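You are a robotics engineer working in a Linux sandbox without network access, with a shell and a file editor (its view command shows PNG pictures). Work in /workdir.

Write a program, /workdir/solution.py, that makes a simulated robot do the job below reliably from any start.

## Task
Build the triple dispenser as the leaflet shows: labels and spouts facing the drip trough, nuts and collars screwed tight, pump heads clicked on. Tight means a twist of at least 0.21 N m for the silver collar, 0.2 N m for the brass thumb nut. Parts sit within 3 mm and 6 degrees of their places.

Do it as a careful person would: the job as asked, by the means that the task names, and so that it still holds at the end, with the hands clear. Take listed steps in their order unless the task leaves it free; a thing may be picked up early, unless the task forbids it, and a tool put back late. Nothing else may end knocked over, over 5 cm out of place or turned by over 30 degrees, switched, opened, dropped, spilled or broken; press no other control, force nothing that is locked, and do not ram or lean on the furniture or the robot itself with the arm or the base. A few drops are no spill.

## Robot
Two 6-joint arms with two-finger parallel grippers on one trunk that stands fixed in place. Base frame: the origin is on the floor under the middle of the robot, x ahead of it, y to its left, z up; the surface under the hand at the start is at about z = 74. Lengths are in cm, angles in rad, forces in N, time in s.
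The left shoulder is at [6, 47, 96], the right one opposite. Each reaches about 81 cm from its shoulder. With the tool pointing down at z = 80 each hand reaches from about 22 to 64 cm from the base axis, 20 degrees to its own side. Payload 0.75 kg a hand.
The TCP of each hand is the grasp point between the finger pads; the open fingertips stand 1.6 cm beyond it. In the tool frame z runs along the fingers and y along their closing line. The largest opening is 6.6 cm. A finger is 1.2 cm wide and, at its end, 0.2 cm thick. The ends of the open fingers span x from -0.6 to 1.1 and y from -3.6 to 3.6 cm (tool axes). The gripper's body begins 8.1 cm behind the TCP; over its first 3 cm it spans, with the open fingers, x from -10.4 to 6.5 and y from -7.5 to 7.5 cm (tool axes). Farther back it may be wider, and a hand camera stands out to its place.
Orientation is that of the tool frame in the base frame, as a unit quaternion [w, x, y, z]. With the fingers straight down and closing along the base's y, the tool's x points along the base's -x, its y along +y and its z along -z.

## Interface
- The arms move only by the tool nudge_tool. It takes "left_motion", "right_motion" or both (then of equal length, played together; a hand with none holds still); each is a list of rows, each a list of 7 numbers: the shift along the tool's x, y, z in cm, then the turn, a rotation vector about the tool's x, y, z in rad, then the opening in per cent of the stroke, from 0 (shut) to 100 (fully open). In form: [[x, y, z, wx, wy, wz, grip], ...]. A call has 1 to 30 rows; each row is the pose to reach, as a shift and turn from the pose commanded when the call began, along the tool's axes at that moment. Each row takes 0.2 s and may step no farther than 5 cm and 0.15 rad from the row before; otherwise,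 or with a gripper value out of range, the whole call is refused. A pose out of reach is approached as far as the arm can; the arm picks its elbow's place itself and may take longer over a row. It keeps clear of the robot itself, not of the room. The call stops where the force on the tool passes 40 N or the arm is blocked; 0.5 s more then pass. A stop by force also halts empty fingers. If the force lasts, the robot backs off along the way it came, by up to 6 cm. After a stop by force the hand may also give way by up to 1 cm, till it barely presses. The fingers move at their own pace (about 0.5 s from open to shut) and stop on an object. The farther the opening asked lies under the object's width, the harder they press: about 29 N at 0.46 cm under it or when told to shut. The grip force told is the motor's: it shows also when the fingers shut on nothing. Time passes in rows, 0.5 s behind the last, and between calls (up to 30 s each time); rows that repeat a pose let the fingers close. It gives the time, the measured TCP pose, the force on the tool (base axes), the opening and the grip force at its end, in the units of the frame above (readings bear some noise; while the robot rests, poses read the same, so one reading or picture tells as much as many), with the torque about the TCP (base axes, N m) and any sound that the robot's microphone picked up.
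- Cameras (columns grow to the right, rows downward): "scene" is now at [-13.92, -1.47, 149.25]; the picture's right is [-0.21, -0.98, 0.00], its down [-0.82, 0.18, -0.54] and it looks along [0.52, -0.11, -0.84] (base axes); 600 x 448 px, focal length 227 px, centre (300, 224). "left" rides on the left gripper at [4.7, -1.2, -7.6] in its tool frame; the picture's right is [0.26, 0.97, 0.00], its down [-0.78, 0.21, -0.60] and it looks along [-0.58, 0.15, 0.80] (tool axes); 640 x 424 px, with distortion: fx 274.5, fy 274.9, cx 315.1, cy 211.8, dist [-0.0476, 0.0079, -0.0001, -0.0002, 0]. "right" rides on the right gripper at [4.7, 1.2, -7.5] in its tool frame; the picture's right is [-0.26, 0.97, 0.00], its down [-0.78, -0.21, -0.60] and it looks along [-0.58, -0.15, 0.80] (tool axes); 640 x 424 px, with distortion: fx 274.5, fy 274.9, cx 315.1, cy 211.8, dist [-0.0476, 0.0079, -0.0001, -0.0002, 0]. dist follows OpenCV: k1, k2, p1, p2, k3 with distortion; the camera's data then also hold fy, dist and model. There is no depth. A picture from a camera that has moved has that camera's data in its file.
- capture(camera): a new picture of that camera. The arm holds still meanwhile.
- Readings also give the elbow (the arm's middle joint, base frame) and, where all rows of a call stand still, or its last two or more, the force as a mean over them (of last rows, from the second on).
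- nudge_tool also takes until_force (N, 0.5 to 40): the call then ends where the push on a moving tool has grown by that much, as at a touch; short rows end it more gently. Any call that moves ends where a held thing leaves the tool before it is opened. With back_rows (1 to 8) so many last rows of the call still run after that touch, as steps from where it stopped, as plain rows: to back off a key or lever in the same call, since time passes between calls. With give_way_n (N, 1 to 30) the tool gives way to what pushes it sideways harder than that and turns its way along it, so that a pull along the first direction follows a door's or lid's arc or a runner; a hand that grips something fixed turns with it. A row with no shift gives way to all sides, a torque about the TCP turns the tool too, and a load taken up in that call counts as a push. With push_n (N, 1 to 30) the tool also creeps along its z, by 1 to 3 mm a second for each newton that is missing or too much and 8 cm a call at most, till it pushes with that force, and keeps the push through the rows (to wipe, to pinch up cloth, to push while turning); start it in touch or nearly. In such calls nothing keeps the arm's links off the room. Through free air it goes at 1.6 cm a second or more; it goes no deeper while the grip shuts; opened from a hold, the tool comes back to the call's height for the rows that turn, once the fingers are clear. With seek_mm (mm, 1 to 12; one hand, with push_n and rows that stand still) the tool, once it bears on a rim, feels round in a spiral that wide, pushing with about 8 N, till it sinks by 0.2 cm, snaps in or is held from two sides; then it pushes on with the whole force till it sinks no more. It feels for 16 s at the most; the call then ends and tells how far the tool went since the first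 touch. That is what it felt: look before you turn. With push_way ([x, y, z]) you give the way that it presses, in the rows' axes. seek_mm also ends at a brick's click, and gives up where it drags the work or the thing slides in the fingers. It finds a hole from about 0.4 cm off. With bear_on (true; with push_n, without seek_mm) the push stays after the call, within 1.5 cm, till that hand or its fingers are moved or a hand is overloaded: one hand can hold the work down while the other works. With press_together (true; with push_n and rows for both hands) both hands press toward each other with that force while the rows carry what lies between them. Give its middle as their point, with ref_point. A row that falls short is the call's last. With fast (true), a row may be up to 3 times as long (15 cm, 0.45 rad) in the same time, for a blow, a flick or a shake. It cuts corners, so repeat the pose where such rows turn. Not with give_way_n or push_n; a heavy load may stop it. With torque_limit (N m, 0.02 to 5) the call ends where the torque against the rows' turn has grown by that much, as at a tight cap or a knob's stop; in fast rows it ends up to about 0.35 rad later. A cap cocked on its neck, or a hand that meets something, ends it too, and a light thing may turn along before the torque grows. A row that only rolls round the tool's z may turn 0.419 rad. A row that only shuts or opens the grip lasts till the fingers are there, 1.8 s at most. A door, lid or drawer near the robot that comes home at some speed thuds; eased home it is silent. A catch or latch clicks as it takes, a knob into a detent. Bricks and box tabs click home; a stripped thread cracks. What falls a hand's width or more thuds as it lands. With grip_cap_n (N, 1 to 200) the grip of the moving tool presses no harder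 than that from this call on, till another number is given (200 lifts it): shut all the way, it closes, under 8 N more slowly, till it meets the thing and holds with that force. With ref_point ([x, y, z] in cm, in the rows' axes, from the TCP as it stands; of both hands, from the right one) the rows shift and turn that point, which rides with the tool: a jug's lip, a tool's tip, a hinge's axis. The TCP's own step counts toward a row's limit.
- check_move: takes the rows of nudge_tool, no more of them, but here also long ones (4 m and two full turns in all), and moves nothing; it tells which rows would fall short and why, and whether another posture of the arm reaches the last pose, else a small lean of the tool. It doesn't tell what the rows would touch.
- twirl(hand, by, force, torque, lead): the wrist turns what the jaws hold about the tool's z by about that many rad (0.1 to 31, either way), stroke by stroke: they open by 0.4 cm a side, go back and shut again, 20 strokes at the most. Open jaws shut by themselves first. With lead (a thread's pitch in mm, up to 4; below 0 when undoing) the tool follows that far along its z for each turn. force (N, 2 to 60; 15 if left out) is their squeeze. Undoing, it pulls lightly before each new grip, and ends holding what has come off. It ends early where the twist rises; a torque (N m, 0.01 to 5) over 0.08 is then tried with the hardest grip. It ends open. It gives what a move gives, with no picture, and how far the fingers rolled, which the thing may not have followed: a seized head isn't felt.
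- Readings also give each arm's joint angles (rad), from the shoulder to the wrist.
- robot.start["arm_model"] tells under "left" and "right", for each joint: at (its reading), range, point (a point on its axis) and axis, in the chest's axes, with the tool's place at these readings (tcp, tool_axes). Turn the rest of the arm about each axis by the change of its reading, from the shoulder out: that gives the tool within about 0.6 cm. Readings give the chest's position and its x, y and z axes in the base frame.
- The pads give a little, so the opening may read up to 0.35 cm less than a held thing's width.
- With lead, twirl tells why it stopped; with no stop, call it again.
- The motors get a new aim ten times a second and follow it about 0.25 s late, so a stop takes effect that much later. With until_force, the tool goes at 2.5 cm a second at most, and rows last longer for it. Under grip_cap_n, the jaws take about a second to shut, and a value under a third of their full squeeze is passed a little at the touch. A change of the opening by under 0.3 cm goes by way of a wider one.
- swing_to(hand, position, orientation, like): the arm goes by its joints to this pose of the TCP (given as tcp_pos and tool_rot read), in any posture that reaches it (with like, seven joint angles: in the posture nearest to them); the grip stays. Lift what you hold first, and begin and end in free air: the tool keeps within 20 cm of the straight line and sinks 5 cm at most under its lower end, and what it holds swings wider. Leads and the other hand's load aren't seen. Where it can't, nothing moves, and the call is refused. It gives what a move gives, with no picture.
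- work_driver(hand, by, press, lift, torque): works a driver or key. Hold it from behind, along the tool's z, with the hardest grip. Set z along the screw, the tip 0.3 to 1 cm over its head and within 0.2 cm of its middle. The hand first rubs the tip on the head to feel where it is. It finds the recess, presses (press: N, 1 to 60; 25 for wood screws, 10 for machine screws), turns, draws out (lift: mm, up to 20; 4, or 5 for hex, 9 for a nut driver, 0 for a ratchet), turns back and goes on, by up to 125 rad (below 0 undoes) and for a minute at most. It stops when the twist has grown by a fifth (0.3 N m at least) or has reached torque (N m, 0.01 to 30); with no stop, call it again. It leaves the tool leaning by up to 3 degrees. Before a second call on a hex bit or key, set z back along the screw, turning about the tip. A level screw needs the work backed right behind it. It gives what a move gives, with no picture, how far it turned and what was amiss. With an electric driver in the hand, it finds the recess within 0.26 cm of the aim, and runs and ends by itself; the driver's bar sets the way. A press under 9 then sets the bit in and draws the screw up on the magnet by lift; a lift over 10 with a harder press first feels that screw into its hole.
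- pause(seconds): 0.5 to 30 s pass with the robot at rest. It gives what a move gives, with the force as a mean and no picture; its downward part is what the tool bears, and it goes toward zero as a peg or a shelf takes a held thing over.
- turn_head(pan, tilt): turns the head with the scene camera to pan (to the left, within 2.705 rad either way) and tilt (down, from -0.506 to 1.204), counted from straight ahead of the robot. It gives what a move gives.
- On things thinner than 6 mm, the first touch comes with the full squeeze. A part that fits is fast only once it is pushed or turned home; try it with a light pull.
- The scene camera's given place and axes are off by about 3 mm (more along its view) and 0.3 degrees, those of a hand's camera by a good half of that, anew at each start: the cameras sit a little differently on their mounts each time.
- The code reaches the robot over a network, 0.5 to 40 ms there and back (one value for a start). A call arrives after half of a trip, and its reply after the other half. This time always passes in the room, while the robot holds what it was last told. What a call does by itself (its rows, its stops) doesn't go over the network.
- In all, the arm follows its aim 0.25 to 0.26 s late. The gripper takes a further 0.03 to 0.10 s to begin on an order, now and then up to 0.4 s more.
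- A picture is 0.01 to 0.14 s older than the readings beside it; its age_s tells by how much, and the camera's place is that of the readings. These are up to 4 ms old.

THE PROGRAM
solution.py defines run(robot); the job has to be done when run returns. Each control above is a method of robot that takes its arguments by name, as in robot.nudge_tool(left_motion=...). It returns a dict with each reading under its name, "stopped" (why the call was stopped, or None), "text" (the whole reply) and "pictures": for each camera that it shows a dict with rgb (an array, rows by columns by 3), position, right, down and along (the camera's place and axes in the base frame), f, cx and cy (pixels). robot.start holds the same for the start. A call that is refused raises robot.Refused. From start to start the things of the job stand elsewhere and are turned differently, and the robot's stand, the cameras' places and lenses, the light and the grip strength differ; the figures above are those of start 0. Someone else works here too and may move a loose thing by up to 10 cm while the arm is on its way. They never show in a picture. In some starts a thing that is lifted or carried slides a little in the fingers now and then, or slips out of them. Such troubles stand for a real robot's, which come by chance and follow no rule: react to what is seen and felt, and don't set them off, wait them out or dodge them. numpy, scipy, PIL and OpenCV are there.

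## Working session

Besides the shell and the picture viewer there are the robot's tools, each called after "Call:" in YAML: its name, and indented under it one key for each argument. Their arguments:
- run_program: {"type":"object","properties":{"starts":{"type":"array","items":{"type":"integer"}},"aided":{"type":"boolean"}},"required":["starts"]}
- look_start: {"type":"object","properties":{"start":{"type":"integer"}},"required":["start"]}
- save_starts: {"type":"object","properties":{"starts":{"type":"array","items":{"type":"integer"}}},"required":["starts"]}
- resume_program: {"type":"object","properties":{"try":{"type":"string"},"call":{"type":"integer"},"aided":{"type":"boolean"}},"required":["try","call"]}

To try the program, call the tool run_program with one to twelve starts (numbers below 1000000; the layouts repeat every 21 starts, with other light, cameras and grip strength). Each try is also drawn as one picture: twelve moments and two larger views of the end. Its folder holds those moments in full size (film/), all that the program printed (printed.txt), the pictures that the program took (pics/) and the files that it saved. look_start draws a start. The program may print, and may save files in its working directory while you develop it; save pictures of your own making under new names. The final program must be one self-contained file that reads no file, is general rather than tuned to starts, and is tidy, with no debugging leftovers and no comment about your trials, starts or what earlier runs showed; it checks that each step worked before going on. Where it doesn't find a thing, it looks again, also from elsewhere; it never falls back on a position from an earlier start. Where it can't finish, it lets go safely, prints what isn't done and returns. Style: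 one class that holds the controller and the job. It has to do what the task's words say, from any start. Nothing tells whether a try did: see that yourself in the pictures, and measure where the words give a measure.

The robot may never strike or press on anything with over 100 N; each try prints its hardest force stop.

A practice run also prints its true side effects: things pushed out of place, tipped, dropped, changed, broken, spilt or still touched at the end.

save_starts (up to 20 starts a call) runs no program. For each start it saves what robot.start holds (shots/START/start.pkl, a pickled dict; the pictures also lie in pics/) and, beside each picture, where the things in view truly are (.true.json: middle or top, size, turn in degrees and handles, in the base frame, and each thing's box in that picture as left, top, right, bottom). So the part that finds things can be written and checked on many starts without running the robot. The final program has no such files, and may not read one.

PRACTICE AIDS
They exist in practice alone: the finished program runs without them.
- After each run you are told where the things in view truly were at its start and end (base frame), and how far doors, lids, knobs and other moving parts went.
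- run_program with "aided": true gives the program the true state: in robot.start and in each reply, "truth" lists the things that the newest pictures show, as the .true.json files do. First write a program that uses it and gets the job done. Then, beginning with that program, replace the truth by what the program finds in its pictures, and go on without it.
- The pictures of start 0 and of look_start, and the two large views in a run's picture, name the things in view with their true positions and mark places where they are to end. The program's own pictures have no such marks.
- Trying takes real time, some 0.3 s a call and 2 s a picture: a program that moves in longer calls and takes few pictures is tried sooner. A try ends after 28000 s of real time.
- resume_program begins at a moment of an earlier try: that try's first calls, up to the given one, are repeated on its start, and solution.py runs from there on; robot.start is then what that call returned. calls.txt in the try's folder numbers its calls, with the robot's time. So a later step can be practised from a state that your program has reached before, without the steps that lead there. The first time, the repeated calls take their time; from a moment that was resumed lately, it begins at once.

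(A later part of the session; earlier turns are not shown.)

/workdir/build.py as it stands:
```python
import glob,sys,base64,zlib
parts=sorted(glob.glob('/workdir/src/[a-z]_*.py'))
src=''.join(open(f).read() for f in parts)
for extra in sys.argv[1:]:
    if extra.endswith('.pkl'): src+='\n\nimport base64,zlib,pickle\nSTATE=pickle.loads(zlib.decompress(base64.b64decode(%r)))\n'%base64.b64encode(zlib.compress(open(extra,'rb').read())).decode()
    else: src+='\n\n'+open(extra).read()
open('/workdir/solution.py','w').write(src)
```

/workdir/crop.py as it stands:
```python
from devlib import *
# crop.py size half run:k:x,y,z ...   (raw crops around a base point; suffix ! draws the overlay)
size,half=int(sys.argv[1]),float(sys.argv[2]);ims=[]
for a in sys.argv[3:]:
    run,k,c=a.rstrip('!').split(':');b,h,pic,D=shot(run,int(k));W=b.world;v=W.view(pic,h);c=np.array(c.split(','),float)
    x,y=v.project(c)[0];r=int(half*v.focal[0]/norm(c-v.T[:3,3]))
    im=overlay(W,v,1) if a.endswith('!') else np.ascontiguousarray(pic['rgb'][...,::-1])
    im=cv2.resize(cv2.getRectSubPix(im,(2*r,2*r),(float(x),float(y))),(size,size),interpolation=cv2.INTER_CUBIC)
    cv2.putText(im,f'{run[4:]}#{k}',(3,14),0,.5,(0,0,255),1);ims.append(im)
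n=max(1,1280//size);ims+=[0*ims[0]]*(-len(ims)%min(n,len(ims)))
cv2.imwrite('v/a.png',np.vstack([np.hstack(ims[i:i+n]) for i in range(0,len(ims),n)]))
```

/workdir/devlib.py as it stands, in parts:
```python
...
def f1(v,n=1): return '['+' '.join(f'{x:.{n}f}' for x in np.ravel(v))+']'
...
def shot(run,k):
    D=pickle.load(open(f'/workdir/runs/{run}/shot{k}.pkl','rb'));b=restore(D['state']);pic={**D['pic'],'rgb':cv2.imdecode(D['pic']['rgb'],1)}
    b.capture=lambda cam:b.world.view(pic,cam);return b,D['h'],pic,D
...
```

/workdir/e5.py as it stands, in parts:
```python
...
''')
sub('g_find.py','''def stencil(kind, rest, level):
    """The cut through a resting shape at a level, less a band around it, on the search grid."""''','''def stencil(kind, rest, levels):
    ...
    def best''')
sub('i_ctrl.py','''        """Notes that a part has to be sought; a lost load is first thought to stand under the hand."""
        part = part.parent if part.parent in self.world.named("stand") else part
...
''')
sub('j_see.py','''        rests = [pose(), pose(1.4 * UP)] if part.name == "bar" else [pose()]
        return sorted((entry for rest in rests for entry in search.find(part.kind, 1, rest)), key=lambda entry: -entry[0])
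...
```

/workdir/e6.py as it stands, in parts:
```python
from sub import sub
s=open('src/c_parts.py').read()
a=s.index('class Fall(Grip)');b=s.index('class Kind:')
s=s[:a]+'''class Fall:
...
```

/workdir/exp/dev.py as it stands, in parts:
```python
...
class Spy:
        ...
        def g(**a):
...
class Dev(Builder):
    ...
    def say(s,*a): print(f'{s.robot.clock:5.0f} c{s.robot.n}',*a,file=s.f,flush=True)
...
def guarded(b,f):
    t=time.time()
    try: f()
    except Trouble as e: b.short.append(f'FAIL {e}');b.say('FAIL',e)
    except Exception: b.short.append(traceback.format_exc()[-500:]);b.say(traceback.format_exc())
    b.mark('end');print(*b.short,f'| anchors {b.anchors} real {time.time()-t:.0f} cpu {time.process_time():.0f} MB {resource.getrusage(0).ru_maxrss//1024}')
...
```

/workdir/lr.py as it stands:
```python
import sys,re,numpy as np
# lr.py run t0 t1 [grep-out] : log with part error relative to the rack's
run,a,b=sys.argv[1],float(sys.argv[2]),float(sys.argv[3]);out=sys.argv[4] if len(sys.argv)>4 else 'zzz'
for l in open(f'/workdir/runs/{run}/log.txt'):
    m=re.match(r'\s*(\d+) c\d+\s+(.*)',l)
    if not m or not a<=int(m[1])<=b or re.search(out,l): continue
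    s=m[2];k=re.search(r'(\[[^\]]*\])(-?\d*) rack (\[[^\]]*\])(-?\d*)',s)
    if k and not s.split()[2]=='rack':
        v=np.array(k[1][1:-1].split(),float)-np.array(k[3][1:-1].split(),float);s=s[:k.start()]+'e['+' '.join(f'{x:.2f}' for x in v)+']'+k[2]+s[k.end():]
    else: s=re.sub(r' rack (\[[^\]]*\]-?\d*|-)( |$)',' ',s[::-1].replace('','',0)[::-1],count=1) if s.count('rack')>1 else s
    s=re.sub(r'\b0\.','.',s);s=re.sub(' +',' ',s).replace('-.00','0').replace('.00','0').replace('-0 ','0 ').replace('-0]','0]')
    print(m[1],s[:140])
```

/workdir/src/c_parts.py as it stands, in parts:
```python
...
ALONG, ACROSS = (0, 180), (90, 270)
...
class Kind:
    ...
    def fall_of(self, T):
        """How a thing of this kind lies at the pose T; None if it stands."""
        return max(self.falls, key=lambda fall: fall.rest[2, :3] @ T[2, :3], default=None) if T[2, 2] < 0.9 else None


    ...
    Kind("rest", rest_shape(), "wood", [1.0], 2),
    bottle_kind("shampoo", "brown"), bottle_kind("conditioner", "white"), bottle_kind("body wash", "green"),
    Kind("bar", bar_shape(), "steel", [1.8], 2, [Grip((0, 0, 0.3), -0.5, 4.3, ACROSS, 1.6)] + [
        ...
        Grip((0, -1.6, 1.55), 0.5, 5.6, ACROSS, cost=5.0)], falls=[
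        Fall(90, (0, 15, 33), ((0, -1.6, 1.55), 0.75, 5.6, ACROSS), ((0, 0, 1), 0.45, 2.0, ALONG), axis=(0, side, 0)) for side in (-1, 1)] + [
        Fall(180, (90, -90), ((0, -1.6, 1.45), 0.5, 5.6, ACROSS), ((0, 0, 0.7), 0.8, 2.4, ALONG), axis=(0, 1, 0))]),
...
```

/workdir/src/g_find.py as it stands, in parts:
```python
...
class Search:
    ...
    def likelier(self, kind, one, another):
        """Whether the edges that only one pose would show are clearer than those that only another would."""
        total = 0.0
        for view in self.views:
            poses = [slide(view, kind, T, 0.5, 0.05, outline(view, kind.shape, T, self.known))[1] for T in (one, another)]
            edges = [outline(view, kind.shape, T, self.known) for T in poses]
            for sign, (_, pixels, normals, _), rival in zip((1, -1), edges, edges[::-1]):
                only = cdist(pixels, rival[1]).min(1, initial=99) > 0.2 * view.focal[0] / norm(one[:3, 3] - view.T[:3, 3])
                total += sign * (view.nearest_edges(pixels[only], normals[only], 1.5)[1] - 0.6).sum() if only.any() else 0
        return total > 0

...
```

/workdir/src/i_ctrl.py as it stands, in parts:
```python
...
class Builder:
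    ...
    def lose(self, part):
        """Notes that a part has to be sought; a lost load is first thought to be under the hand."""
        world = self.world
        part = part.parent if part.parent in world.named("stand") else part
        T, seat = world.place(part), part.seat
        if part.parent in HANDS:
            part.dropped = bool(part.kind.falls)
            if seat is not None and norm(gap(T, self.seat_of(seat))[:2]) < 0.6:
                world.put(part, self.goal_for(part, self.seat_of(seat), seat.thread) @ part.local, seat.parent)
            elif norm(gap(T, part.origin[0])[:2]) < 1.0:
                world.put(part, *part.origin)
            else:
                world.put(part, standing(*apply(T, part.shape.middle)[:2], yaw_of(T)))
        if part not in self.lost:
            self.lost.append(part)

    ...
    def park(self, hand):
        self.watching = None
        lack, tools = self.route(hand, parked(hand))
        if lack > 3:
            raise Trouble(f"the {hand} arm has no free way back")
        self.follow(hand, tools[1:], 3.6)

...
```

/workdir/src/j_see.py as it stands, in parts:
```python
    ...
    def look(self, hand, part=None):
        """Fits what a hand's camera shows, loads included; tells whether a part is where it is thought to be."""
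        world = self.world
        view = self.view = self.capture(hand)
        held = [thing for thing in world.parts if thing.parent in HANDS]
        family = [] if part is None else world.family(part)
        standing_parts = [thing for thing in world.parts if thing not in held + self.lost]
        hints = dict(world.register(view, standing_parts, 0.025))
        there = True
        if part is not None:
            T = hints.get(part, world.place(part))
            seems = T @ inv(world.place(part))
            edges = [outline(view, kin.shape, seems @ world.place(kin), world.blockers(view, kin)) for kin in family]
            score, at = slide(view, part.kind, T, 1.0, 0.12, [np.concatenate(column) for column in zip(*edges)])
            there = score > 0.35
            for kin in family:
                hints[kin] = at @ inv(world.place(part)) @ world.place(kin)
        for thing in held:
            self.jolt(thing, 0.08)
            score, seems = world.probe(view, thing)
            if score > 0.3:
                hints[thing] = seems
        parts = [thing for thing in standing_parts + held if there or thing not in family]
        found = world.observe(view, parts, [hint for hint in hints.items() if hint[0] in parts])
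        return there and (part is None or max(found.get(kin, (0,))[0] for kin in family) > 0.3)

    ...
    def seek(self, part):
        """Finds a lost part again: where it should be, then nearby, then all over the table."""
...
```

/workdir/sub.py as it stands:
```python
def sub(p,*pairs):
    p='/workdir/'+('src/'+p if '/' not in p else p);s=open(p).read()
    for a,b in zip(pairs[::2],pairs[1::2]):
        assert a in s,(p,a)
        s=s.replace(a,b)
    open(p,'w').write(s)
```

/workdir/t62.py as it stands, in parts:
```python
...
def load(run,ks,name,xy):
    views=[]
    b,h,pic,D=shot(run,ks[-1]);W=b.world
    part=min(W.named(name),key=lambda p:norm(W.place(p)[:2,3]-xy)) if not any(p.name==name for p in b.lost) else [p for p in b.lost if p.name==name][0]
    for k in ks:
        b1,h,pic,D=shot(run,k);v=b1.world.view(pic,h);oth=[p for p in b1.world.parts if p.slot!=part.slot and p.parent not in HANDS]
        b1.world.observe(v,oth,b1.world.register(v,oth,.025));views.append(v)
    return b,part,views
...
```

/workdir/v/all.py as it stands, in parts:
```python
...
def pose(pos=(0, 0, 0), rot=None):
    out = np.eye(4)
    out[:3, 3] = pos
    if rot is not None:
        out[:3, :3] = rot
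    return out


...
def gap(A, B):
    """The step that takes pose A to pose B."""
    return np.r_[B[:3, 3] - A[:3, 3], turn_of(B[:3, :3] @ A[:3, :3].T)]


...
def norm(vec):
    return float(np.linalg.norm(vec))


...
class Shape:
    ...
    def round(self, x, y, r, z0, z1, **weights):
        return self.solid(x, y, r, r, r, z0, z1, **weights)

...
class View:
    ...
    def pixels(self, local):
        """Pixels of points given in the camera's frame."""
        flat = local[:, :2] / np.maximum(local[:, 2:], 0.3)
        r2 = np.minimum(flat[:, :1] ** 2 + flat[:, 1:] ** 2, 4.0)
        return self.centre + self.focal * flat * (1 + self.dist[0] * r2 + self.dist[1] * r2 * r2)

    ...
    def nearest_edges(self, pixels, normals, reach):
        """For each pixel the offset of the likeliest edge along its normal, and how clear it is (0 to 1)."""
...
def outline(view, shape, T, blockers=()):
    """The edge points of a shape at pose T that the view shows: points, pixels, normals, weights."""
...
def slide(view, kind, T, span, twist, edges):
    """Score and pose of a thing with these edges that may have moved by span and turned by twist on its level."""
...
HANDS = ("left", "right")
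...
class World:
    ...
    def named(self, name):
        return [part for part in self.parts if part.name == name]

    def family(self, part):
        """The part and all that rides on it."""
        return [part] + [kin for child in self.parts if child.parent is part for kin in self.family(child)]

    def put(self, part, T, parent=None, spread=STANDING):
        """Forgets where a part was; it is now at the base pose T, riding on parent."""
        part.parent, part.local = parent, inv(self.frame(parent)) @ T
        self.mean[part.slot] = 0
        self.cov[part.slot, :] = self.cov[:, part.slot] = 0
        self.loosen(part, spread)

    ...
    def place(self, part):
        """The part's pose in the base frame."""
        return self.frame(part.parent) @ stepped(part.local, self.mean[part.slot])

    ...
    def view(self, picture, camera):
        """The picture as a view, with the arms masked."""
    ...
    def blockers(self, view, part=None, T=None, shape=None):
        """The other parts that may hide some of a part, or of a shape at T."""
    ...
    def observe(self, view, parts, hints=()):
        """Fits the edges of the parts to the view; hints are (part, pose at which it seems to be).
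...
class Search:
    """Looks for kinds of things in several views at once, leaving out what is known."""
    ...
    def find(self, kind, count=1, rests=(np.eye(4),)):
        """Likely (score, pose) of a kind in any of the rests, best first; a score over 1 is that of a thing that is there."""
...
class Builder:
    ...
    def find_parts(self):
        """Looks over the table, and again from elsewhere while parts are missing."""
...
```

View /workdir/v/a.png

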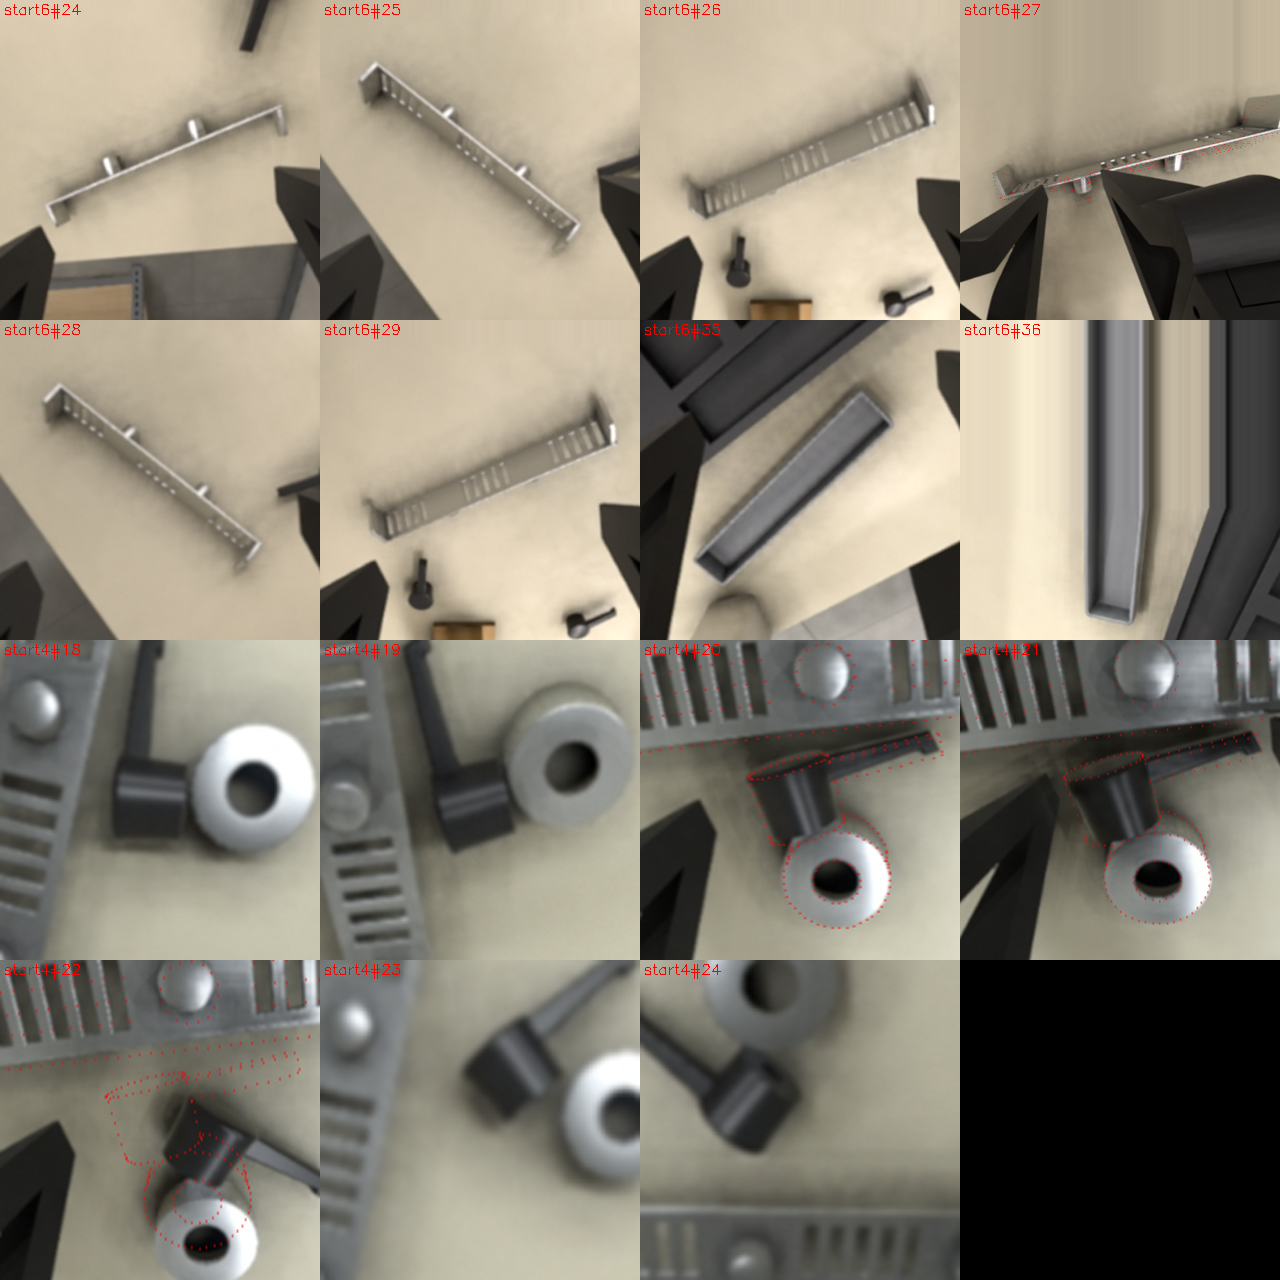

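```bash
cd /workdir && cat > t66.py <<'E'
from devlib import *
b,h,pic,D=shot('021_start6',27);W=b.world;v=W.view(pic,h);g=W.named('grid')[0]
T=W.place(g);e=outline(v,g.shape,T,W.blockers(v,g));print('slide',slide(v,g.kind,T,1.0,.12,e)[0])
print(W.observe(v,[p for p in W.parts])[g])
for k in (14,27,34,36):
    b,h,pic,D=shot('021_start6',k);W=b.world;print(k,f1(W.place(W.named('trough')[0])[:3,3]),[(t['centre'],t['yaw']) for t in D['truth'] if 'trough' in t['name']])
E
OMP_NUM_THREADS=1 python3 t66.py; python3 lr.py 021_start3 40 400 2>&1 | cut -c1-160 | grep -v '#.* [lr] ' | head -60;  python3 lr.py 021_start5 40 200 2>&1 | cut -c1-160 | head -60
```

```text
slide 0.4097622027534418
(np.float64(0.30490715299922816), np.float64(198.98336858537021))
14 [34.5 6.5 74.0] [([34.9, 6.3, 75.3], -78.0)]
27 [34.6 6.5 74.0] [([34.9, 6.3, 75.3], -78.0)]
34 [34.6 6.5 74.0] [([34.9, 6.3, 75.3], -78.0)]
36 [34.6 6.5 74.0] [([34.9, 6.3, 75.3], -78.0)]
40 cwd /workdir/runs/021_start3
40 == spoil trough (78, 0, 0) 3.6
40 grasp trough right 0 0 .0 [31.0 -21.0 74.0]
64 width 3.47 32.7
65 in [.26 0 .76]
65 cost 56.02129039670234 [31.2 -18.0 75.7]
79 NEW nudge_tool right hand out of reach, approached as far as the arm can: row 5 (row 5: the arm would meet the robot's body; short by 2.5 cm
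90 == seek trough
107 #17 sightings .88@[33.7 -18.5]t90 .58@[33.6 -20.8]t90 .30@[33.7 -23.5]t0
120 #19 sightings 1.48@[33.6 -18.7]t90 .01@[29.1 -12.7]t0
120 found [32.3 -18.6 75.8] [-1.46 .06 1.85]-1
120 == right trough
120 grasp trough left 28 5 3.0 [32.3 -18.6 75.8]
135 width 2.52 32.8
136 in [.42 0 .79]
152 lower -.25 .33 F [-1 0 0] TOUCH [-5 3 9]
157 down trough [57.7 24.3 74.0]
157 == seek trough
170 #24 sightings 1.11@[57.8 24.7]t90 .46@[59.9 25.8]t0
182 #26 sightings 1.16@[57.8 24.6]t90
182 found [58.1 23.4 75.9] [.44 -.89 1.89]1
182 == right trough
182 grasp trough left 0 3 .0 [58.1 23.4 75.9]
194 width 2.5 33.2
195 in [.16 0 .72]
203 lower -.25 .01 F [-4 -1 0] TOUCH [-5 0 6]
209 down trough [49.9 37.0 74.0]
209 == seek trough
216 #31 sightings 1.38@[50.1 36.9]t180
227 #33 sightings 1.42@[50.2 36.8]t0
227 found [50.1 36.8 74.0] [-.11 .19 0]-1
227 == spoil trough (30, 10, 0) 12
227 grasp trough left 0 0 .0 [50.1 36.8 74.0]
233 SPOIL the trough is not where it should be
233 TROUBLE the trough is not where it should be
234 == seek trough
240 #36 sightings .81@[49.9 36.9]t0
251 #38 sightings .83@[50.1 36.8]t0
251 found [50.1 36.8 74.0] [-.11 .19 0]-1
256 == end
57 #14 l shampoo e[-.02 .03 .01]-90
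60 #15 l shampoo e[0 .04 .02]-90
62 width 2.37 25.7
64 in [.25 0 .55]
64 cost .7996674844726236 [57.6 30.1 74.9]
77 == seek shampoo
90 #17 sightings 2.46@[59.0 20.4]t90 .37@[56.4 23.0]t0
103 #19 sightings 1.90@[59.2 20.5]t90 .29@[56.5 23.3]t0
103 found [54.9 25.1 76.5] [-3.62 4.68 2.46]-136
103 == right shampoo
103 grasp shampoo left 0 2 .5 [54.9 25.1 76.5]
108 #20 l shampoo e[-4.24 4.96 2.69]-136
110 #21 l shampoo e[-4.28 4.97 2.72]-136
114 width 5.11 25.7
116 in [.15 0 .48]
119 #22 l shampoo e[-6.44 .14 2.77]163
124 lower -.25 .11 F [1 -1 2] TOUCH [-3 0 10]
130 down shampoo [52.6 47.0 74.0]
130 == seek shampoo
136 #24 sightings 2.39@[52.8 46.9]t90 .97@[49.1 46.7]t90
142 #26 sightings 2.61@[52.8 46.9]t90 .23@[49.1 46.8]t0
142 found [46.4 46.8 76.7] [-5.77 -.08 2.65]-144
142 == right shampoo
142 grasp shampoo left 35 1 2.8 [46.4 46.8 76.7]
145 #27 l NOT SEEN shampoo e[2.80 -.49 2.65]-146
145 TROUBLE the shampoo is not where it should be
147 == seek shampoo
151 #29 sightings .50@[43.4 47.4]t0
157 #31 sightings .21@[41.0 46.6]t0 .17@[43.5 47.6]t0
171 #36 sightings .42@[39.7 47.6]t0 .37@[43.7 47.5]t0
178 #38 sightings .24@[40.3 46.9]t0 .20@[45.4 46.8]t0
186 #40 sightings .20@[41.0 46.7]t0 .17@[43.5 47.6]t0
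198 #45 sightings .42@[39.7 47.6]t0 .37@[43.7 47.5]t0
```

```bash
cd /workdir && rm -f v/a.png && python3 crop.py 320 13 021_start3:30:50.1,36.8,75 021_start3:31:50.1,36.8,75 021_start3:32:50.1,36.8,75 021_start3:33:50.1,36.8,75 021_start3:34:50.1,36.8,75! 021_start3:14:31,-21,75 021_start3:37:50.1,36.8,75 021_start3:38:50.1,36.8,75; cat t65.py cases.py
```

```text
from t62 import *
for run,ks,name,xy,true in C:
    if sys.argv[1:] and name not in sys.argv[1:]: continue
    b,part,views=load(run,ks,name,np.array(xy));part.dropped=True;t=time.process_time()
    F=b.sightings(part,views,xy,5+part.kind.size)
    print(name,true,ks[0],'|',*[f'{c:.2f} d{norm(apply(T,part.shape.middle)[:2]-xy):.1f} t{np.degrees(np.arccos(np.clip(T[2,2],-1,1))):.0f} |' for c,T in F[:2]],f'{time.process_time()-t:.1f}s',flush=True)cat: cases.py: No such file or directory
```

View /workdir/v/a.png

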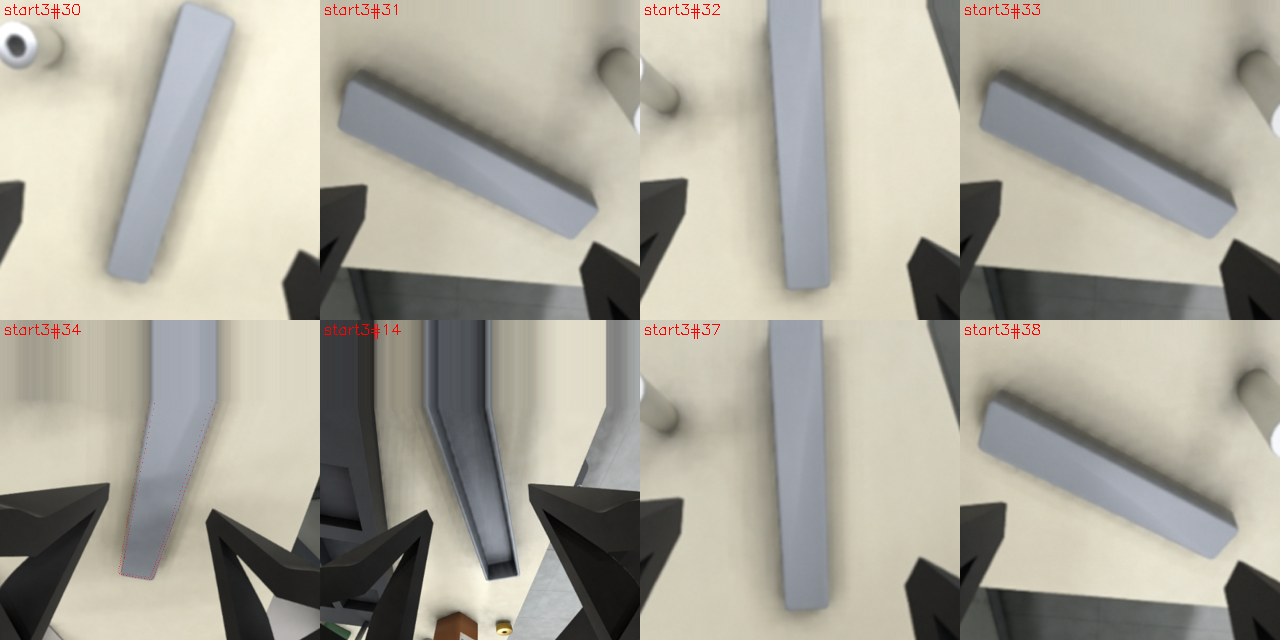

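```bash
cd /workdir && cat t62.py | head -50; sed -n 95,201p src/d_view.py
```

```text
from devlib import *
import os
import time
# cases: run, shots, name, xy, truth label
C=[('020_start1',(19,20),'nut',(42.2,-40.8),90),('020_start1',(26,27),'nut',(62.7,-25.3),180),('020_start1',(35,36),'nut',(62.7,-26),90),('020_start1',(42,43),'nut',(50.1,-50.6),90),('020_start1',(49,50),'nut',(63.1,-35.7),0),
('018_start23',(122,123),'nut',(47.7,-3.4),0),('018_start23',(126,127),'nut',(44.2,.1),180),
('020_start1',(56,57),'collar',(37.5,-51),90),('020_start1',(63,64),'collar',(60.1,-45.6),0),
('020_start3',(19,20),'head',(40.1,-55.4),90),('020_start3',(26,27),'head',(40.1,-55.7),180),('020_start3',(33,34),'head',(40.3,-55.5),90),('020_start3',(40,41),'head',(39.9,-55.8),0),
('020_start3',(47,48),'body wash',(52.8,31.3),90),('020_start3',(54,55),'body wash',(50,14.3),0),
('020_start0',(46,47),'grid',(30,-41.6),0),('020_start0',(48,49),'grid',(30,-41.6),0),('020_start0',(53,54),'grid',(32.9,-36),90),('020_start6',(20,21),'grid',(45.3,-58.2),90),('020_start6',(25,26),'grid',(45.3,-58.2),90)]
exec(open('cases.py').read()) if os.path.exists('cases.py') else 0
def load(run,ks,name,xy):
    views=[]
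    b,h,pic,D=shot(run,ks[-1]);W=b.world
    part=min(W.named(name),key=lambda p:norm(W.place(p)[:2,3]-xy)) if not any(p.name==name for p in b.lost) else [p for p in b.lost if p.name==name][0]
    for k in ks:
        b1,h,pic,D=shot(run,k);v=b1.world.view(pic,h);oth=[p for p in b1.world.parts if p.slot!=part.slot and p.parent not in HANDS]
        b1.world.observe(v,oth,b1.world.register(v,oth,.025));views.append(v)
    return b,part,views
if __name__=='__main__':
  for run,ks,name,xy,true in C:
    if sys.argv[1:] and name not in sys.argv[1:]: continue
    b,part,views=load(run,ks,name,np.array(xy));kind=part.kind;r=5+max(kind.length,kind.shape.middle[2])
    S=Search(b.world,views,(xy[0]-r,xy[0]+r,xy[1]-r,xy[1]+r),b.world.family(part));out=[]
    for tilt,rest in [(0,pose())]+[(f.tilt,f.rest) for f in kind.falls]:
        F=[e for e in S.find(kind,1,rest)]
        if not F: out.append(f't{tilt}: -');continue
        c,T=F[0][:2];ev=[]
        for v in views:
            e=outline(v,kind.shape,T,S.known);ev.append((slide(v,kind,T,.5,.05,e)[0],e[3].sum()))
        ev=np.array(ev);out.append(f't{tilt}: {c:.2f} d{norm(apply(T,kind.shape.middle)[:2]-xy):.1f} e{np.average(ev[:,0],weights=ev[:,1]+1e-6):.2f} n{ev[:,1].sum():.0f} E{((ev[:,0]-.35)*ev[:,1]).sum():.0f}')
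    print(name,true,ks[0],'|',' | '.join(out),flush=True)
    def shows(self, pixels):
        col, row = np.round(pixels).astype(int).T
        inside = (col >= 0) & (col < self.size[0]) & (row >= 0) & (row < self.size[1])
        return inside & (self.free[np.clip(row, 0, self.size[1] - 1), np.clip(col, 0, self.size[0] - 1)] > 0)

    def cover(self, image, points, value, rim=0):
        """Paints the hull of the points into an image of the picture's size."""
        local = apply(inv(self.T), points)
        if (local[:, 2] > 0.3).sum() > 2:
            hull = cv2.convexHull(np.clip(self.pixels(local), -3000, 3000).round().astype(np.int32))
            cv2.fillConvexPoly(image, hull, value)
            if rim:
                cv2.polylines(image, [hull], True, value, 2 * rim)

    @staticmethod
    def sample(image, pixels):
        grid = np.ascontiguousarray(pixels, np.float32).reshape(len(pixels), -1, 2)
        out = cv2.remap(image, grid, None, cv2.INTER_LINEAR, borderMode=cv2.BORDER_CONSTANT)
        return out.reshape(pixels.shape[:-1] + image.shape[2:]).astype(np.float32, copy=False)

    def nearest_edges(self, pixels, normals, reach):
        """For each pixel the offset of the likeliest edge along its normal, and how clear it is (0 to 1)."""
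        offsets = np.arange(-np.ceil(reach) - 1, np.ceil(reach) + 1.1, 0.5 if reach < 4 else 1.0)
        line = pixels[:, None] + offsets[:, None] * normals[:, None]
        side = np.c_[-normals[:, 1], normals[:, 0]][:, None] * 1.2
        gx, gy = (sum(self.sample(image, line + k * side) for k in (-1, 0, 1)) / 3 for image in (self.gx, self.gy))
        nx, ny = normals.T.astype(np.float32)[:, :, None, None]
        across, along = np.sqrt(mean_of((gx * nx + gy * ny) ** 2)), np.sqrt(mean_of((gy * nx - gx * ny) ** 2))
        left, mid, right = across[:, :-2], across[:, 1:-1], across[:, 2:]
        peak = (mid >= left) & (mid > right) & (self.sample(self.free, line[:, 1:-1]) > 0)
        strength = np.maximum(mid - 1.2 * along[:, 1:-1], 0) / (self.sample(self.level, line[:, 1:-1]) + GAIN)
        clear = strength ** 2 / (strength ** 2 + FAINT ** 2)
        merit = peak * clear * strength ** 0.25 * np.exp(-0.5 * (offsets[1:-1] / (0.6 * reach)) ** 2)
        best = merit.argmax(1)
        rows = np.arange(len(pixels))
        a, b, c = left[rows, best], mid[rows, best], right[rows, best]
        fine = 0.5 * (a - c) / np.minimum(a - 2 * b + c, -1e-6) * (offsets[1] - offsets[0])
        return offsets[1:-1][best] + np.clip(fine, -1, 1), (peak * clear)[rows, best]


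def mean_of(colours):
    return (colours[..., 0] + colours[..., 1] + colours[..., 2]) / 3


def outline(view, shape, T, blockers=()):
    """The edge points of a shape at pose T that the view shows: points, pixels, normals, weights."""
    eye = view.T[:3, 3]
    local_eye = apply(inv(T), eye)
    local, tangents, weights = shape.edges(local_eye)
    points = apply(T, local)
    seen = apply(inv(view.T), points)
    pixels = view.pixels(seen)
    ahead = view.pixels(seen + 0.02 * tangents @ (view.T[:3, :3].T @ T[:3, :3]).T) - pixels
    length = np.hypot(*ahead.T)
    keep = np.flatnonzero((seen[:, 2] > 1) & view.shows(pixels) & (length > 1e-4))
    if len(shape.solids) and len(keep):
        keep = keep[~shape.hides(local_eye, local[keep])]
    for other, at in blockers:
        if len(keep):
            back = inv(at)
            keep = keep[~other.hides(apply(back, eye), apply(back, points[keep]), -0.05)]
    normals = np.c_[-ahead[keep, 1], ahead[keep, 0]] / length[keep, None]
    slant = np.minimum(1, length[keep] * seen[keep, 2] / (0.02 * view.focal[0]) * 1.5)
    return points[keep], pixels[keep], normals, weights[keep] * slant


def pull(view, points, normals, pivot):
    """How far edge points move along their normals for a step of their body about a pivot."""
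    seen = apply(inv(view.T), points)
    scale = normals * view.focal / seen[:, 2:]
    force = np.c_[scale, -(scale * seen[:, :2]).sum(1) / seen[:, 2]] @ view.T[:3, :3].T
    return np.c_[force, np.cross(points - pivot, force)]


def match(view, edges, steps, pivot):
    """Tries every sum of one multiple of each (step, count) on an outline.

    Gives the edge contrast at the best of them, and that step about the pivot.
    """
    points, pixels, normals, weights = edges
    if weights.sum() < 4:
        return 0.0, np.zeros(6)
    some = np.searchsorted(np.cumsum(weights), (np.arange(96) + 0.5) / 96 * weights.sum())
    points, pixels, normals = points[some], pixels[some], normals[some]
    tries = np.stack(np.meshgrid(*(np.arange(-n, n + 1) for _, n in steps)), -1).reshape(-1, len(steps))
    moves = np.array([view.project(points + s[:3] + np.cross(s[3:], points - pivot)) - pixels for s, _ in steps], np.float32)
    col, row = (np.clip(tries.astype(np.float32) @ moves[..., k] + (pixels[:, k] + 0.5).astype(np.float32),
                        0, view.size[k] - 1).astype(np.int32) for k in (0, 1))
    bins = np.round(np.arctan2(normals[:, 1], normals[:, 0]) / np.pi * BINS).astype(np.int32) % BINS
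    spots = row * view.size[0] + col
    contrast = view.ridges.ravel()[spots + bins * view.free.size].sum(1) / 255
    score = contrast / np.maximum(view.free.ravel()[spots].sum(1), 0.75 * len(some))
    best = (score * (1 - 0.04 * ((tries / [max(n, 1) for _, n in steps]) ** 2).sum(1))).argmax()
    return float(score[best]), tries[best] @ np.array([s for s, _ in steps])


def slide(view, kind, T, span, twist, edges):
    """Score and pose of a thing with these edges that may have moved by span and turned by twist on its level."""
    cell = max(1.3 * norm(T[:3, 3] - view.T[:3, 3]) / view.focal[0], span / 18)
    size = kind.size if abs(T[2, 2]) < 0.9 else kind.length * (kind.alike > 0)
    turns = min(int(np.ceil(twist * size / cell)), 5)
    axes = np.eye(6)
    steps = [(axes[0] * cell, int(np.ceil(span / cell))), (axes[1] * cell, int(np.ceil(span / cell))),
             (axes[5] * twist / max(turns, 1), turns)]
    pivot = apply(T, kind.shape.middle)
    score, step = match(view, edges, steps, pivot)
    return score, stepped(T, step, pivot)
```

```bash
cd /workdir && cat > cases.py <<'E'
C+=[('021_start3',(30,31),'trough',(50.1,36.8),180),('021_start3',(32,33),'trough',(50.1,36.8),180),('021_start3',(18,19),'trough',(33.6,-18.7),90),('021_start3',(25,26),'trough',(57.8,24.6),90),
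('021_start6',(23,24),'grid',(44.9,-59),90),('021_start6',(25,26),'grid',(44.9,-59),90),('021_start6',(28,29),'grid',(44.9,-59),90),('021_start4',(23,24),'head',(37,-38),90),('021_start4',(18,19),'head',(38.4,-39),90)]
E
cat > t67.py <<'E'
from t62 import *
def lik(S,kind,one,another):
    out=[]
    for view in S.views:
        poses=[slide(view,kind,T,.5,.05,outline(view,kind.shape,T,S.known))[1] for T in (one,another)]
        edges=[outline(view,kind.shape,T,S.known) for T in poses]
        for (_,px,n,w),rival in zip(edges,edges[::-1]):
            only=cdist(px,rival[1]).min(1,initial=99)>.2*view.focal[0]/norm(one[:3,3]-view.T[:3,3])
            c=view.nearest_edges(px[only],n[only],1.5)[1] if only.any() else np.zeros(1)
            out.append(f'{only.sum()}/{len(px)}:{c.mean():.2f}')
    return out
cs=[c for c in C if c[2]=='trough' and c[4]==180]+[('021_start6',(35,36),'trough',(34.9,6.3),0),('021_start6',(40,41),'trough',(34.9,6.3),0)]
for run,ks,name,xy,true in cs:
    b,part,views=load(run,ks,name,np.array(xy));k=part.kind;r=15
    S=Search(b.world,views,(xy[0]-r,xy[0]+r,xy[1]-r,xy[1]+r),b.world.family(part))
    A=S.find(k,1,[pose()])[0];B=S.find(k,1,[k.falls[1].rest])[0]
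    print(true,ks,f'up {A[0]:.2f} flip {B[0]:.2f}',lik(S,k,A[1],B[1]))
E
OMP_NUM_THREADS=1 python3 t67.py; cat src/b_shape.py | sed -n 1,144p
```

```text
180 (30, 31) up 0.80 flip 1.37 ['177/389:0.81', '31/241:0.64', '147/390:0.80', '0/243:0.00']
180 (32, 33) up 0.85 flip 1.42 ['135/361:0.69', '4/220:0.97', '161/390:0.51', '11/243:0.34']
0 (35, 36) up 1.68 flip 1.61 ['217/397:0.96', '75/244:0.89', '50/142:0.97', '0/89:0.00']
0 (40, 41) up 0.75 flip 0.48 ['305/363:0.92', '124/204:0.80', '295/359:0.83', '113/241:0.56']


# ------------------------------------------------------------------ shapes

class Shape:
    """A part as upright prisms with rounded corners, and the edges that a camera sees of it."""

    def __init__(self):
        self.solids = np.zeros((0, 7))
        self.points = np.zeros((0, 3))
        self.tangents = np.zeros((0, 3))
        self.weights = np.zeros(0)
        self.walls = []

    def line(self, start, end, weight=1.0, pitch=0.3):
        start, end = np.asarray(start, float), np.asarray(end, float)
        count = max(2, int(norm(end - start) / pitch))
        along = (np.arange(count) + 0.5) / count
        self._add(start + along[:, None] * (end - start),
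                  np.tile((end - start) / norm(end - start), (count, 1)), weight)
        return self

    def rim(self, x, y, a, b, r, z, weight=1.0):
        """A level outline with half sizes a, b and corner radius r."""
        for k in range(4):
            c, s = np.cos(k * np.pi / 2), np.sin(k * np.pi / 2)
            out, side = (a, b) if k % 2 == 0 else (b, a)
            if side - r > 0.2:
                mid, half = np.array([x + c * out, y + s * out, z]), np.array([-s, c, 0]) * (side - max(r, 0.1))
                self.line(mid - half, mid + half, weight)
            if r > 0.25:
                count = int(np.clip(r * 7, 3, 12))
                angle = (k + (np.arange(count) + 0.5) / count) * np.pi / 2
                cs, sn = np.cos(angle), np.sin(angle)
                self._add(np.c_[x + np.sign(cs) * (a - r) + r * cs, y + np.sign(sn) * (b - r) + r * sn, z + 0 * cs],
                          np.c_[-sn, cs, 0 * cs], weight)
        return self

    def ring(self, x, y, r, z, weight=1.0):
        return self.rim(x, y, r, r, r, z, weight)

    def solid(self, x, y, a, b, r, z0, z1, top=1.0, foot=1.0, wall=1.0):
        """A prism that hides what lies behind it; top, foot and wall weigh its edges."""
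        self.solids = np.vstack([self.solids, [x, y, a, b, r, z0, z1]])
        for z, weight in ((z1, top), (z0, foot)):
            if weight:
                self.rim(x, y, a, b, r, z, weight)
        if wall:
            self.walls.append((x, y, a, b, r, z0, z1, wall))
        return self

    def round(self, x, y, r, z0, z1, **weights):
        return self.solid(x, y, r, r, r, z0, z1, **weights)

    def filler(self, x0, x1, y0, y1, z0, z1):
        return self.solid((x0 + x1) / 2, (y0 + y1) / 2, (x1 - x0) / 2, (y1 - y0) / 2, 0, z0, z1, 0, 0, 0)

    def _add(self, points, tangents, weight):
        self.points = np.vstack([self.points, points])
        self.tangents = np.vstack([self.tangents, tangents])
        self.weights = np.r_[self.weights, np.full(len(points), weight)]

    def edges(self, eye):
        """Points, tangents and weights of the fixed edges and of the outlines seen from eye."""
        points, weights = [self.points], [self.weights]
        for x, y, a, b, r, z0, z1, weight in self.walls:
            corners = np.array([[1, 1], [1, -1], [-1, -1], [-1, 1]]) * (a - r, b - r) + (x, y) - eye[:2]
            dist = np.hypot(*corners.T)
            if (dist < r * 1.02 + 1e-6).any() or (abs(eye[0] - x) < a and abs(eye[1] - y) < b):
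                continue
            middle = np.arctan2(y - eye[1], x - eye[0])
            bearing = wrap(np.arctan2(corners[:, 1], corners[:, 0]) - middle)
            count = max(2, int((z1 - z0) / 0.3))
            heights = z0 + (z1 - z0) * (np.arange(count) + 0.5) / count
            for side in (-1, 1):
                graze = bearing + side * np.arcsin(r / dist)
                k = np.argmax(side * graze)
                spot = eye[:2] + np.sqrt(dist[k] ** 2 - r * r) * np.array(
                    [np.cos(middle + graze[k]), np.sin(middle + graze[k])])
                points.append(np.c_[np.tile(spot, (count, 1)), heights])
                weights.append(np.full(count, weight))
        points = np.vstack(points)
        tangents = np.vstack([self.tangents, np.tile(UP, (len(points) - len(self.points), 1))])
        return points, tangents, np.concatenate(weights)

    @cached_property
    def corners(self):
        """For each solid, points whose hull is about that solid."""
        x, y, a, b, r, z0, z1 = self.solids.T[:, :, None]
        angle = (np.arange(24) + 0.5) * np.pi / 6
        cs, sn = np.cos(angle), np.sin(angle)
        return np.stack([x + np.sign(cs) * (a - r) + r * cs, y + np.sign(sn) * (b - r) + r * sn,
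                         np.where(np.arange(24) < 12, z0, z1)], -1)

    @cached_property
    def skin(self):
        """Points all over the solids' sides."""
        points = []
        for x, y, a, b, r, z0, z1 in self.solids:
            for z in np.linspace(z0, z1, 2 + int((z1 - z0) / 2.5)):
                ring = Shape().rim(x, y, max(a, 0.26), max(b, 0.26), max(r, 0.26), z).points
                points.append(ring[::3])
        return np.vstack(points)

    @cached_property
    def box(self):
        corners = self.corners.reshape(-1, 3)
        return corners.min(0) - 0.1, corners.max(0) + 0.1

    @cached_property
    def middle(self):
        return UP * self.solids[:, 6].max() / 2

    def tilted(self, tilt):
        """The pose at which the shape, turned by a rotation vector in degrees, touches the level 0 under its middle."""
        rot = turn(np.radians(tilt))
        return pose(-np.r_[rot[:2] @ self.middle, (self.corners @ rot[2]).min()], rot)

    def hides(self, eye, points, slack=0.03):
        """Which of the points lie behind this shape for an eye, all in the shape's frame."""
        x, y, a, b, r, z0, z1 = self.solids.T
        way = (points - eye)[:, None, :]
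        way = np.where(np.abs(way) < 1e-9, 1e-9, way)
        is_round = r >= np.maximum(a, b) - 1e-6
        cut = np.where(is_round, 0, 0.3 * r) + slack
        low = (np.c_[x - a + cut, y - b + cut, z0 + slack] - eye) / way
        high = (np.c_[x + a - cut, y + b - cut, z1 - slack] - eye) / way
        enter, leave = np.minimum(low, high).max(2), np.maximum(low, high).min(2)
        off = np.c_[x, y] - eye[:2]
        qa, qb = (way[..., :2] ** 2).sum(2), (way[..., :2] * off).sum(2)
        disc = qb * qb - qa * ((off ** 2).sum(1) - (r - slack) ** 2)
        root = np.sqrt(np.maximum(disc, 0))
        enter = np.where(is_round, np.maximum(enter, (qb - root) / qa), enter)
        leave = np.where(is_round, np.minimum(leave, (qb + root) / qa), leave)
        return ((enter < leave) & (enter < 1) & (leave > 0)).any(1)

    def distance(self, points):
        """Distance of points in the shape's frame to its solids, below 0 inside."""
        x, y, a, b, r, z0, z1 = self.solids.T
        dx = np.abs(points[:, None, 0] - x) - (a - r)
        dy = np.abs(points[:, None, 1] - y) - (b - r)
        flat = np.hypot(np.maximum(dx, 0), np.maximum(dy, 0)) + np.minimum(np.maximum(dx, dy), 0) - r
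        tall = np.abs(points[:, None, 2] - (z0 + z1) / 2) - (z1 - z0) / 2
        return (np.hypot(np.maximum(flat, 0), np.maximum(tall, 0)) + np.minimum(np.maximum(flat, tall), 0)).min(1)
```

```bash
cd /workdir && OMP_NUM_THREADS=1 python3 t65.py > /tmp/before.txt 2>&1; python3 - <<'E'
from sub import sub
sub('g_find.py','''                total += sign * (view.nearest_edges(pixels[only], normals[only], 1.5)[1] - 0.6).sum() if only.any() else 0
''','''                if only.any():
                    offsets, clear = view.nearest_edges(pixels[only], normals[only], 1.5)
                    total += sign * (clear * (np.abs(offsets) < 1.3) - 0.45).sum()
''')
E
cat >> cases.py <<'E'
C+=[('021_start6',(35,36),'trough',(34.9,6.3),0),('021_start6',(40,41),'trough',(34.9,6.3),0)]
E
python3 build.py exp/dev.py; OMP_NUM_THREADS=1 python3 t65.py > /tmp/after.txt 2>&1; paste -d'\n' /tmp/before.txt /tmp/after.txt | awk 'NR%2{a=$0;next}{split(a,x,"|");split($0,y,"|");print x[1] "|" x[2] "| ->" y[2]; if(a=="")print $0}'
```

```text
nut 90 19 | 1.45 d0.0 t90 | -> 1.45 d0.0 t90 
nut 180 26 | 1.79 d0.1 t180 | -> 1.79 d0.1 t180 
nut 90 35 | 1.42 d0.1 t90 | -> 1.42 d0.1 t90 
nut 90 42 | 1.32 d0.0 t90 | -> 1.32 d0.0 t90 
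nut 0 49 | 2.08 d0.1 t0 | -> 2.08 d0.1 t0 
nut 0 122 | 1.95 d0.2 t0 | -> 1.95 d0.2 t0 
nut 180 126 | 1.94 d0.2 t180 | -> 1.94 d0.2 t180 
collar 90 56 | 2.24 d0.1 t90 | -> 2.24 d0.1 t90 
collar 0 63 | 1.99 d0.0 t0 | -> 1.99 d0.0 t0 
head 90 19 | 1.74 d0.1 t90 | -> 1.74 d0.1 t90 
head 180 26 | 1.69 d0.1 t180 | -> 1.69 d0.1 t180 
head 90 33 | 1.74 d0.0 t90 | -> 1.74 d0.0 t90 
head 0 40 | 2.03 d0.0 t0 | -> 2.03 d0.0 t0 
body wash 90 47 | 2.16 d0.1 t90 | -> 2.16 d0.1 t90 
body wash 0 54 | 1.25 d0.1 t0 | -> 1.25 d0.1 t0 
grid 0 46 | 1.87 d0.2 t0 | -> 1.87 d0.2 t0 
grid 0 48 | 1.91 d0.2 t0 | -> 1.91 d0.2 t0 
grid 90 53 | 1.39 d0.5 t90 | -> 1.39 d0.5 t90 
grid 90 20 | 0.75 d0.1 t90 | -> 0.75 d0.1 t90 
grid 90 25 | 0.74 d0.1 t90 | -> 0.74 d0.1 t90 
trough 180 30 | 1.37 d0.1 t180 | -> 1.37 d0.1 t180 
trough 180 32 | 1.42 d0.2 t180 | -> 1.42 d0.2 t180 
trough 90 18 | 1.47 d0.1 t90 | -> 1.47 d0.1 t90 
trough 90 25 | 1.16 d0.0 t90 | -> 1.16 d0.0 t90 
grid 90 23 | 1.12 d0.4 t119 | -> 1.12 d0.4 t119 
grid 90 25 | 0.83 d0.5 t119 | -> 0.83 d0.5 t119 
grid 90 28 | 0.76 d0.3 t119 | -> 0.76 d0.3 t119 
head 90 23 | 1.35 d0.1 t90 | -> 1.35 d0.1 t90 
head 90 18 | 1.39 d0.2 t90 | -> 1.39 d0.2 t90 
|| -> 1.68 d0.9 t90 
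trough 0 35 | 1.68 d0.9 t90 | 0.19 d12.4 t0 | 0.9s
|| -> 1.37 d1.2 t90 
trough 0 40 | 1.37 d1.2 t90 | 1.06 d2.3 t90 | 1.0s
```

```bash
cd /workdir && python3 - <<'E'
from sub import sub
sub('i_ctrl.py','''        T, seat = world.place(part), part.seat
        if part.parent in HANDS:
            part.dropped = bool(part.kind.falls)
''','''        T, seat = world.place(part), part.seat
        if part.parent in HANDS or part.kind.fall_of(T):
            part.dropped = bool(part.kind.falls)
        if part.parent in HANDS:
''')
sub('c_parts.py','((0, -1.6, 1.55), 0.75, 5.6, ACROSS), ((0, 0, 1), 0.45','((0, -1.6, 1.55), 0.95, 5.6, ACROSS), ((0, 0, 1), 0.45')
sub('j_see.py','''        return there and (part is None or max(found.get(kin, (0,))[0] for kin in family) > 0.3)''','''        least = 0.2 if part is not None and part.kind.fall_of(world.place(part)) else 0.3
        return there and (part is None or max(found.get(kin, (0,))[0] for kin in family) > least)''')
E
cat > exp/g2.py <<'E'
class G(Dev):
    def go(s):
        s.find_parts();W=s.world;s.stand_at=W.place(W.named('stand')[0])
        for name in ('trough','grid','shampoo','conditioner','sleeve','nut','collar','head'):
            for p in W.named(name)[:2 if name in('nut','head','collar') else 1]:
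                T=W.place(p);p.dropped=True;s.lose(p);k=s.k
                try: s.seek(p)
                except Trouble as e: s.short.append(str(e));s.lost=[]
                f=p.kind.fall_of(W.place(p));s.short[-1]=f'{name}={f.tilt if f else 0}'+(f' d{norm(gap(T,W.place(p))[:2]):.1f}' if norm(gap(T,W.place(p))[:2])>1 else '')
                s.say('CASE',repr((s.k-1,s.k)),repr(name),tuple(np.round(T[:2,3],1).tolist()),s.k-k)
                if f: W.put(p,T)
        for h in HANDS: s.park(h)
def run(robot):
    b=G(robot);guarded(b,b.go)
E
python3 build.py exp/dev.py exp/g2.py
```

```text
(no output)
```

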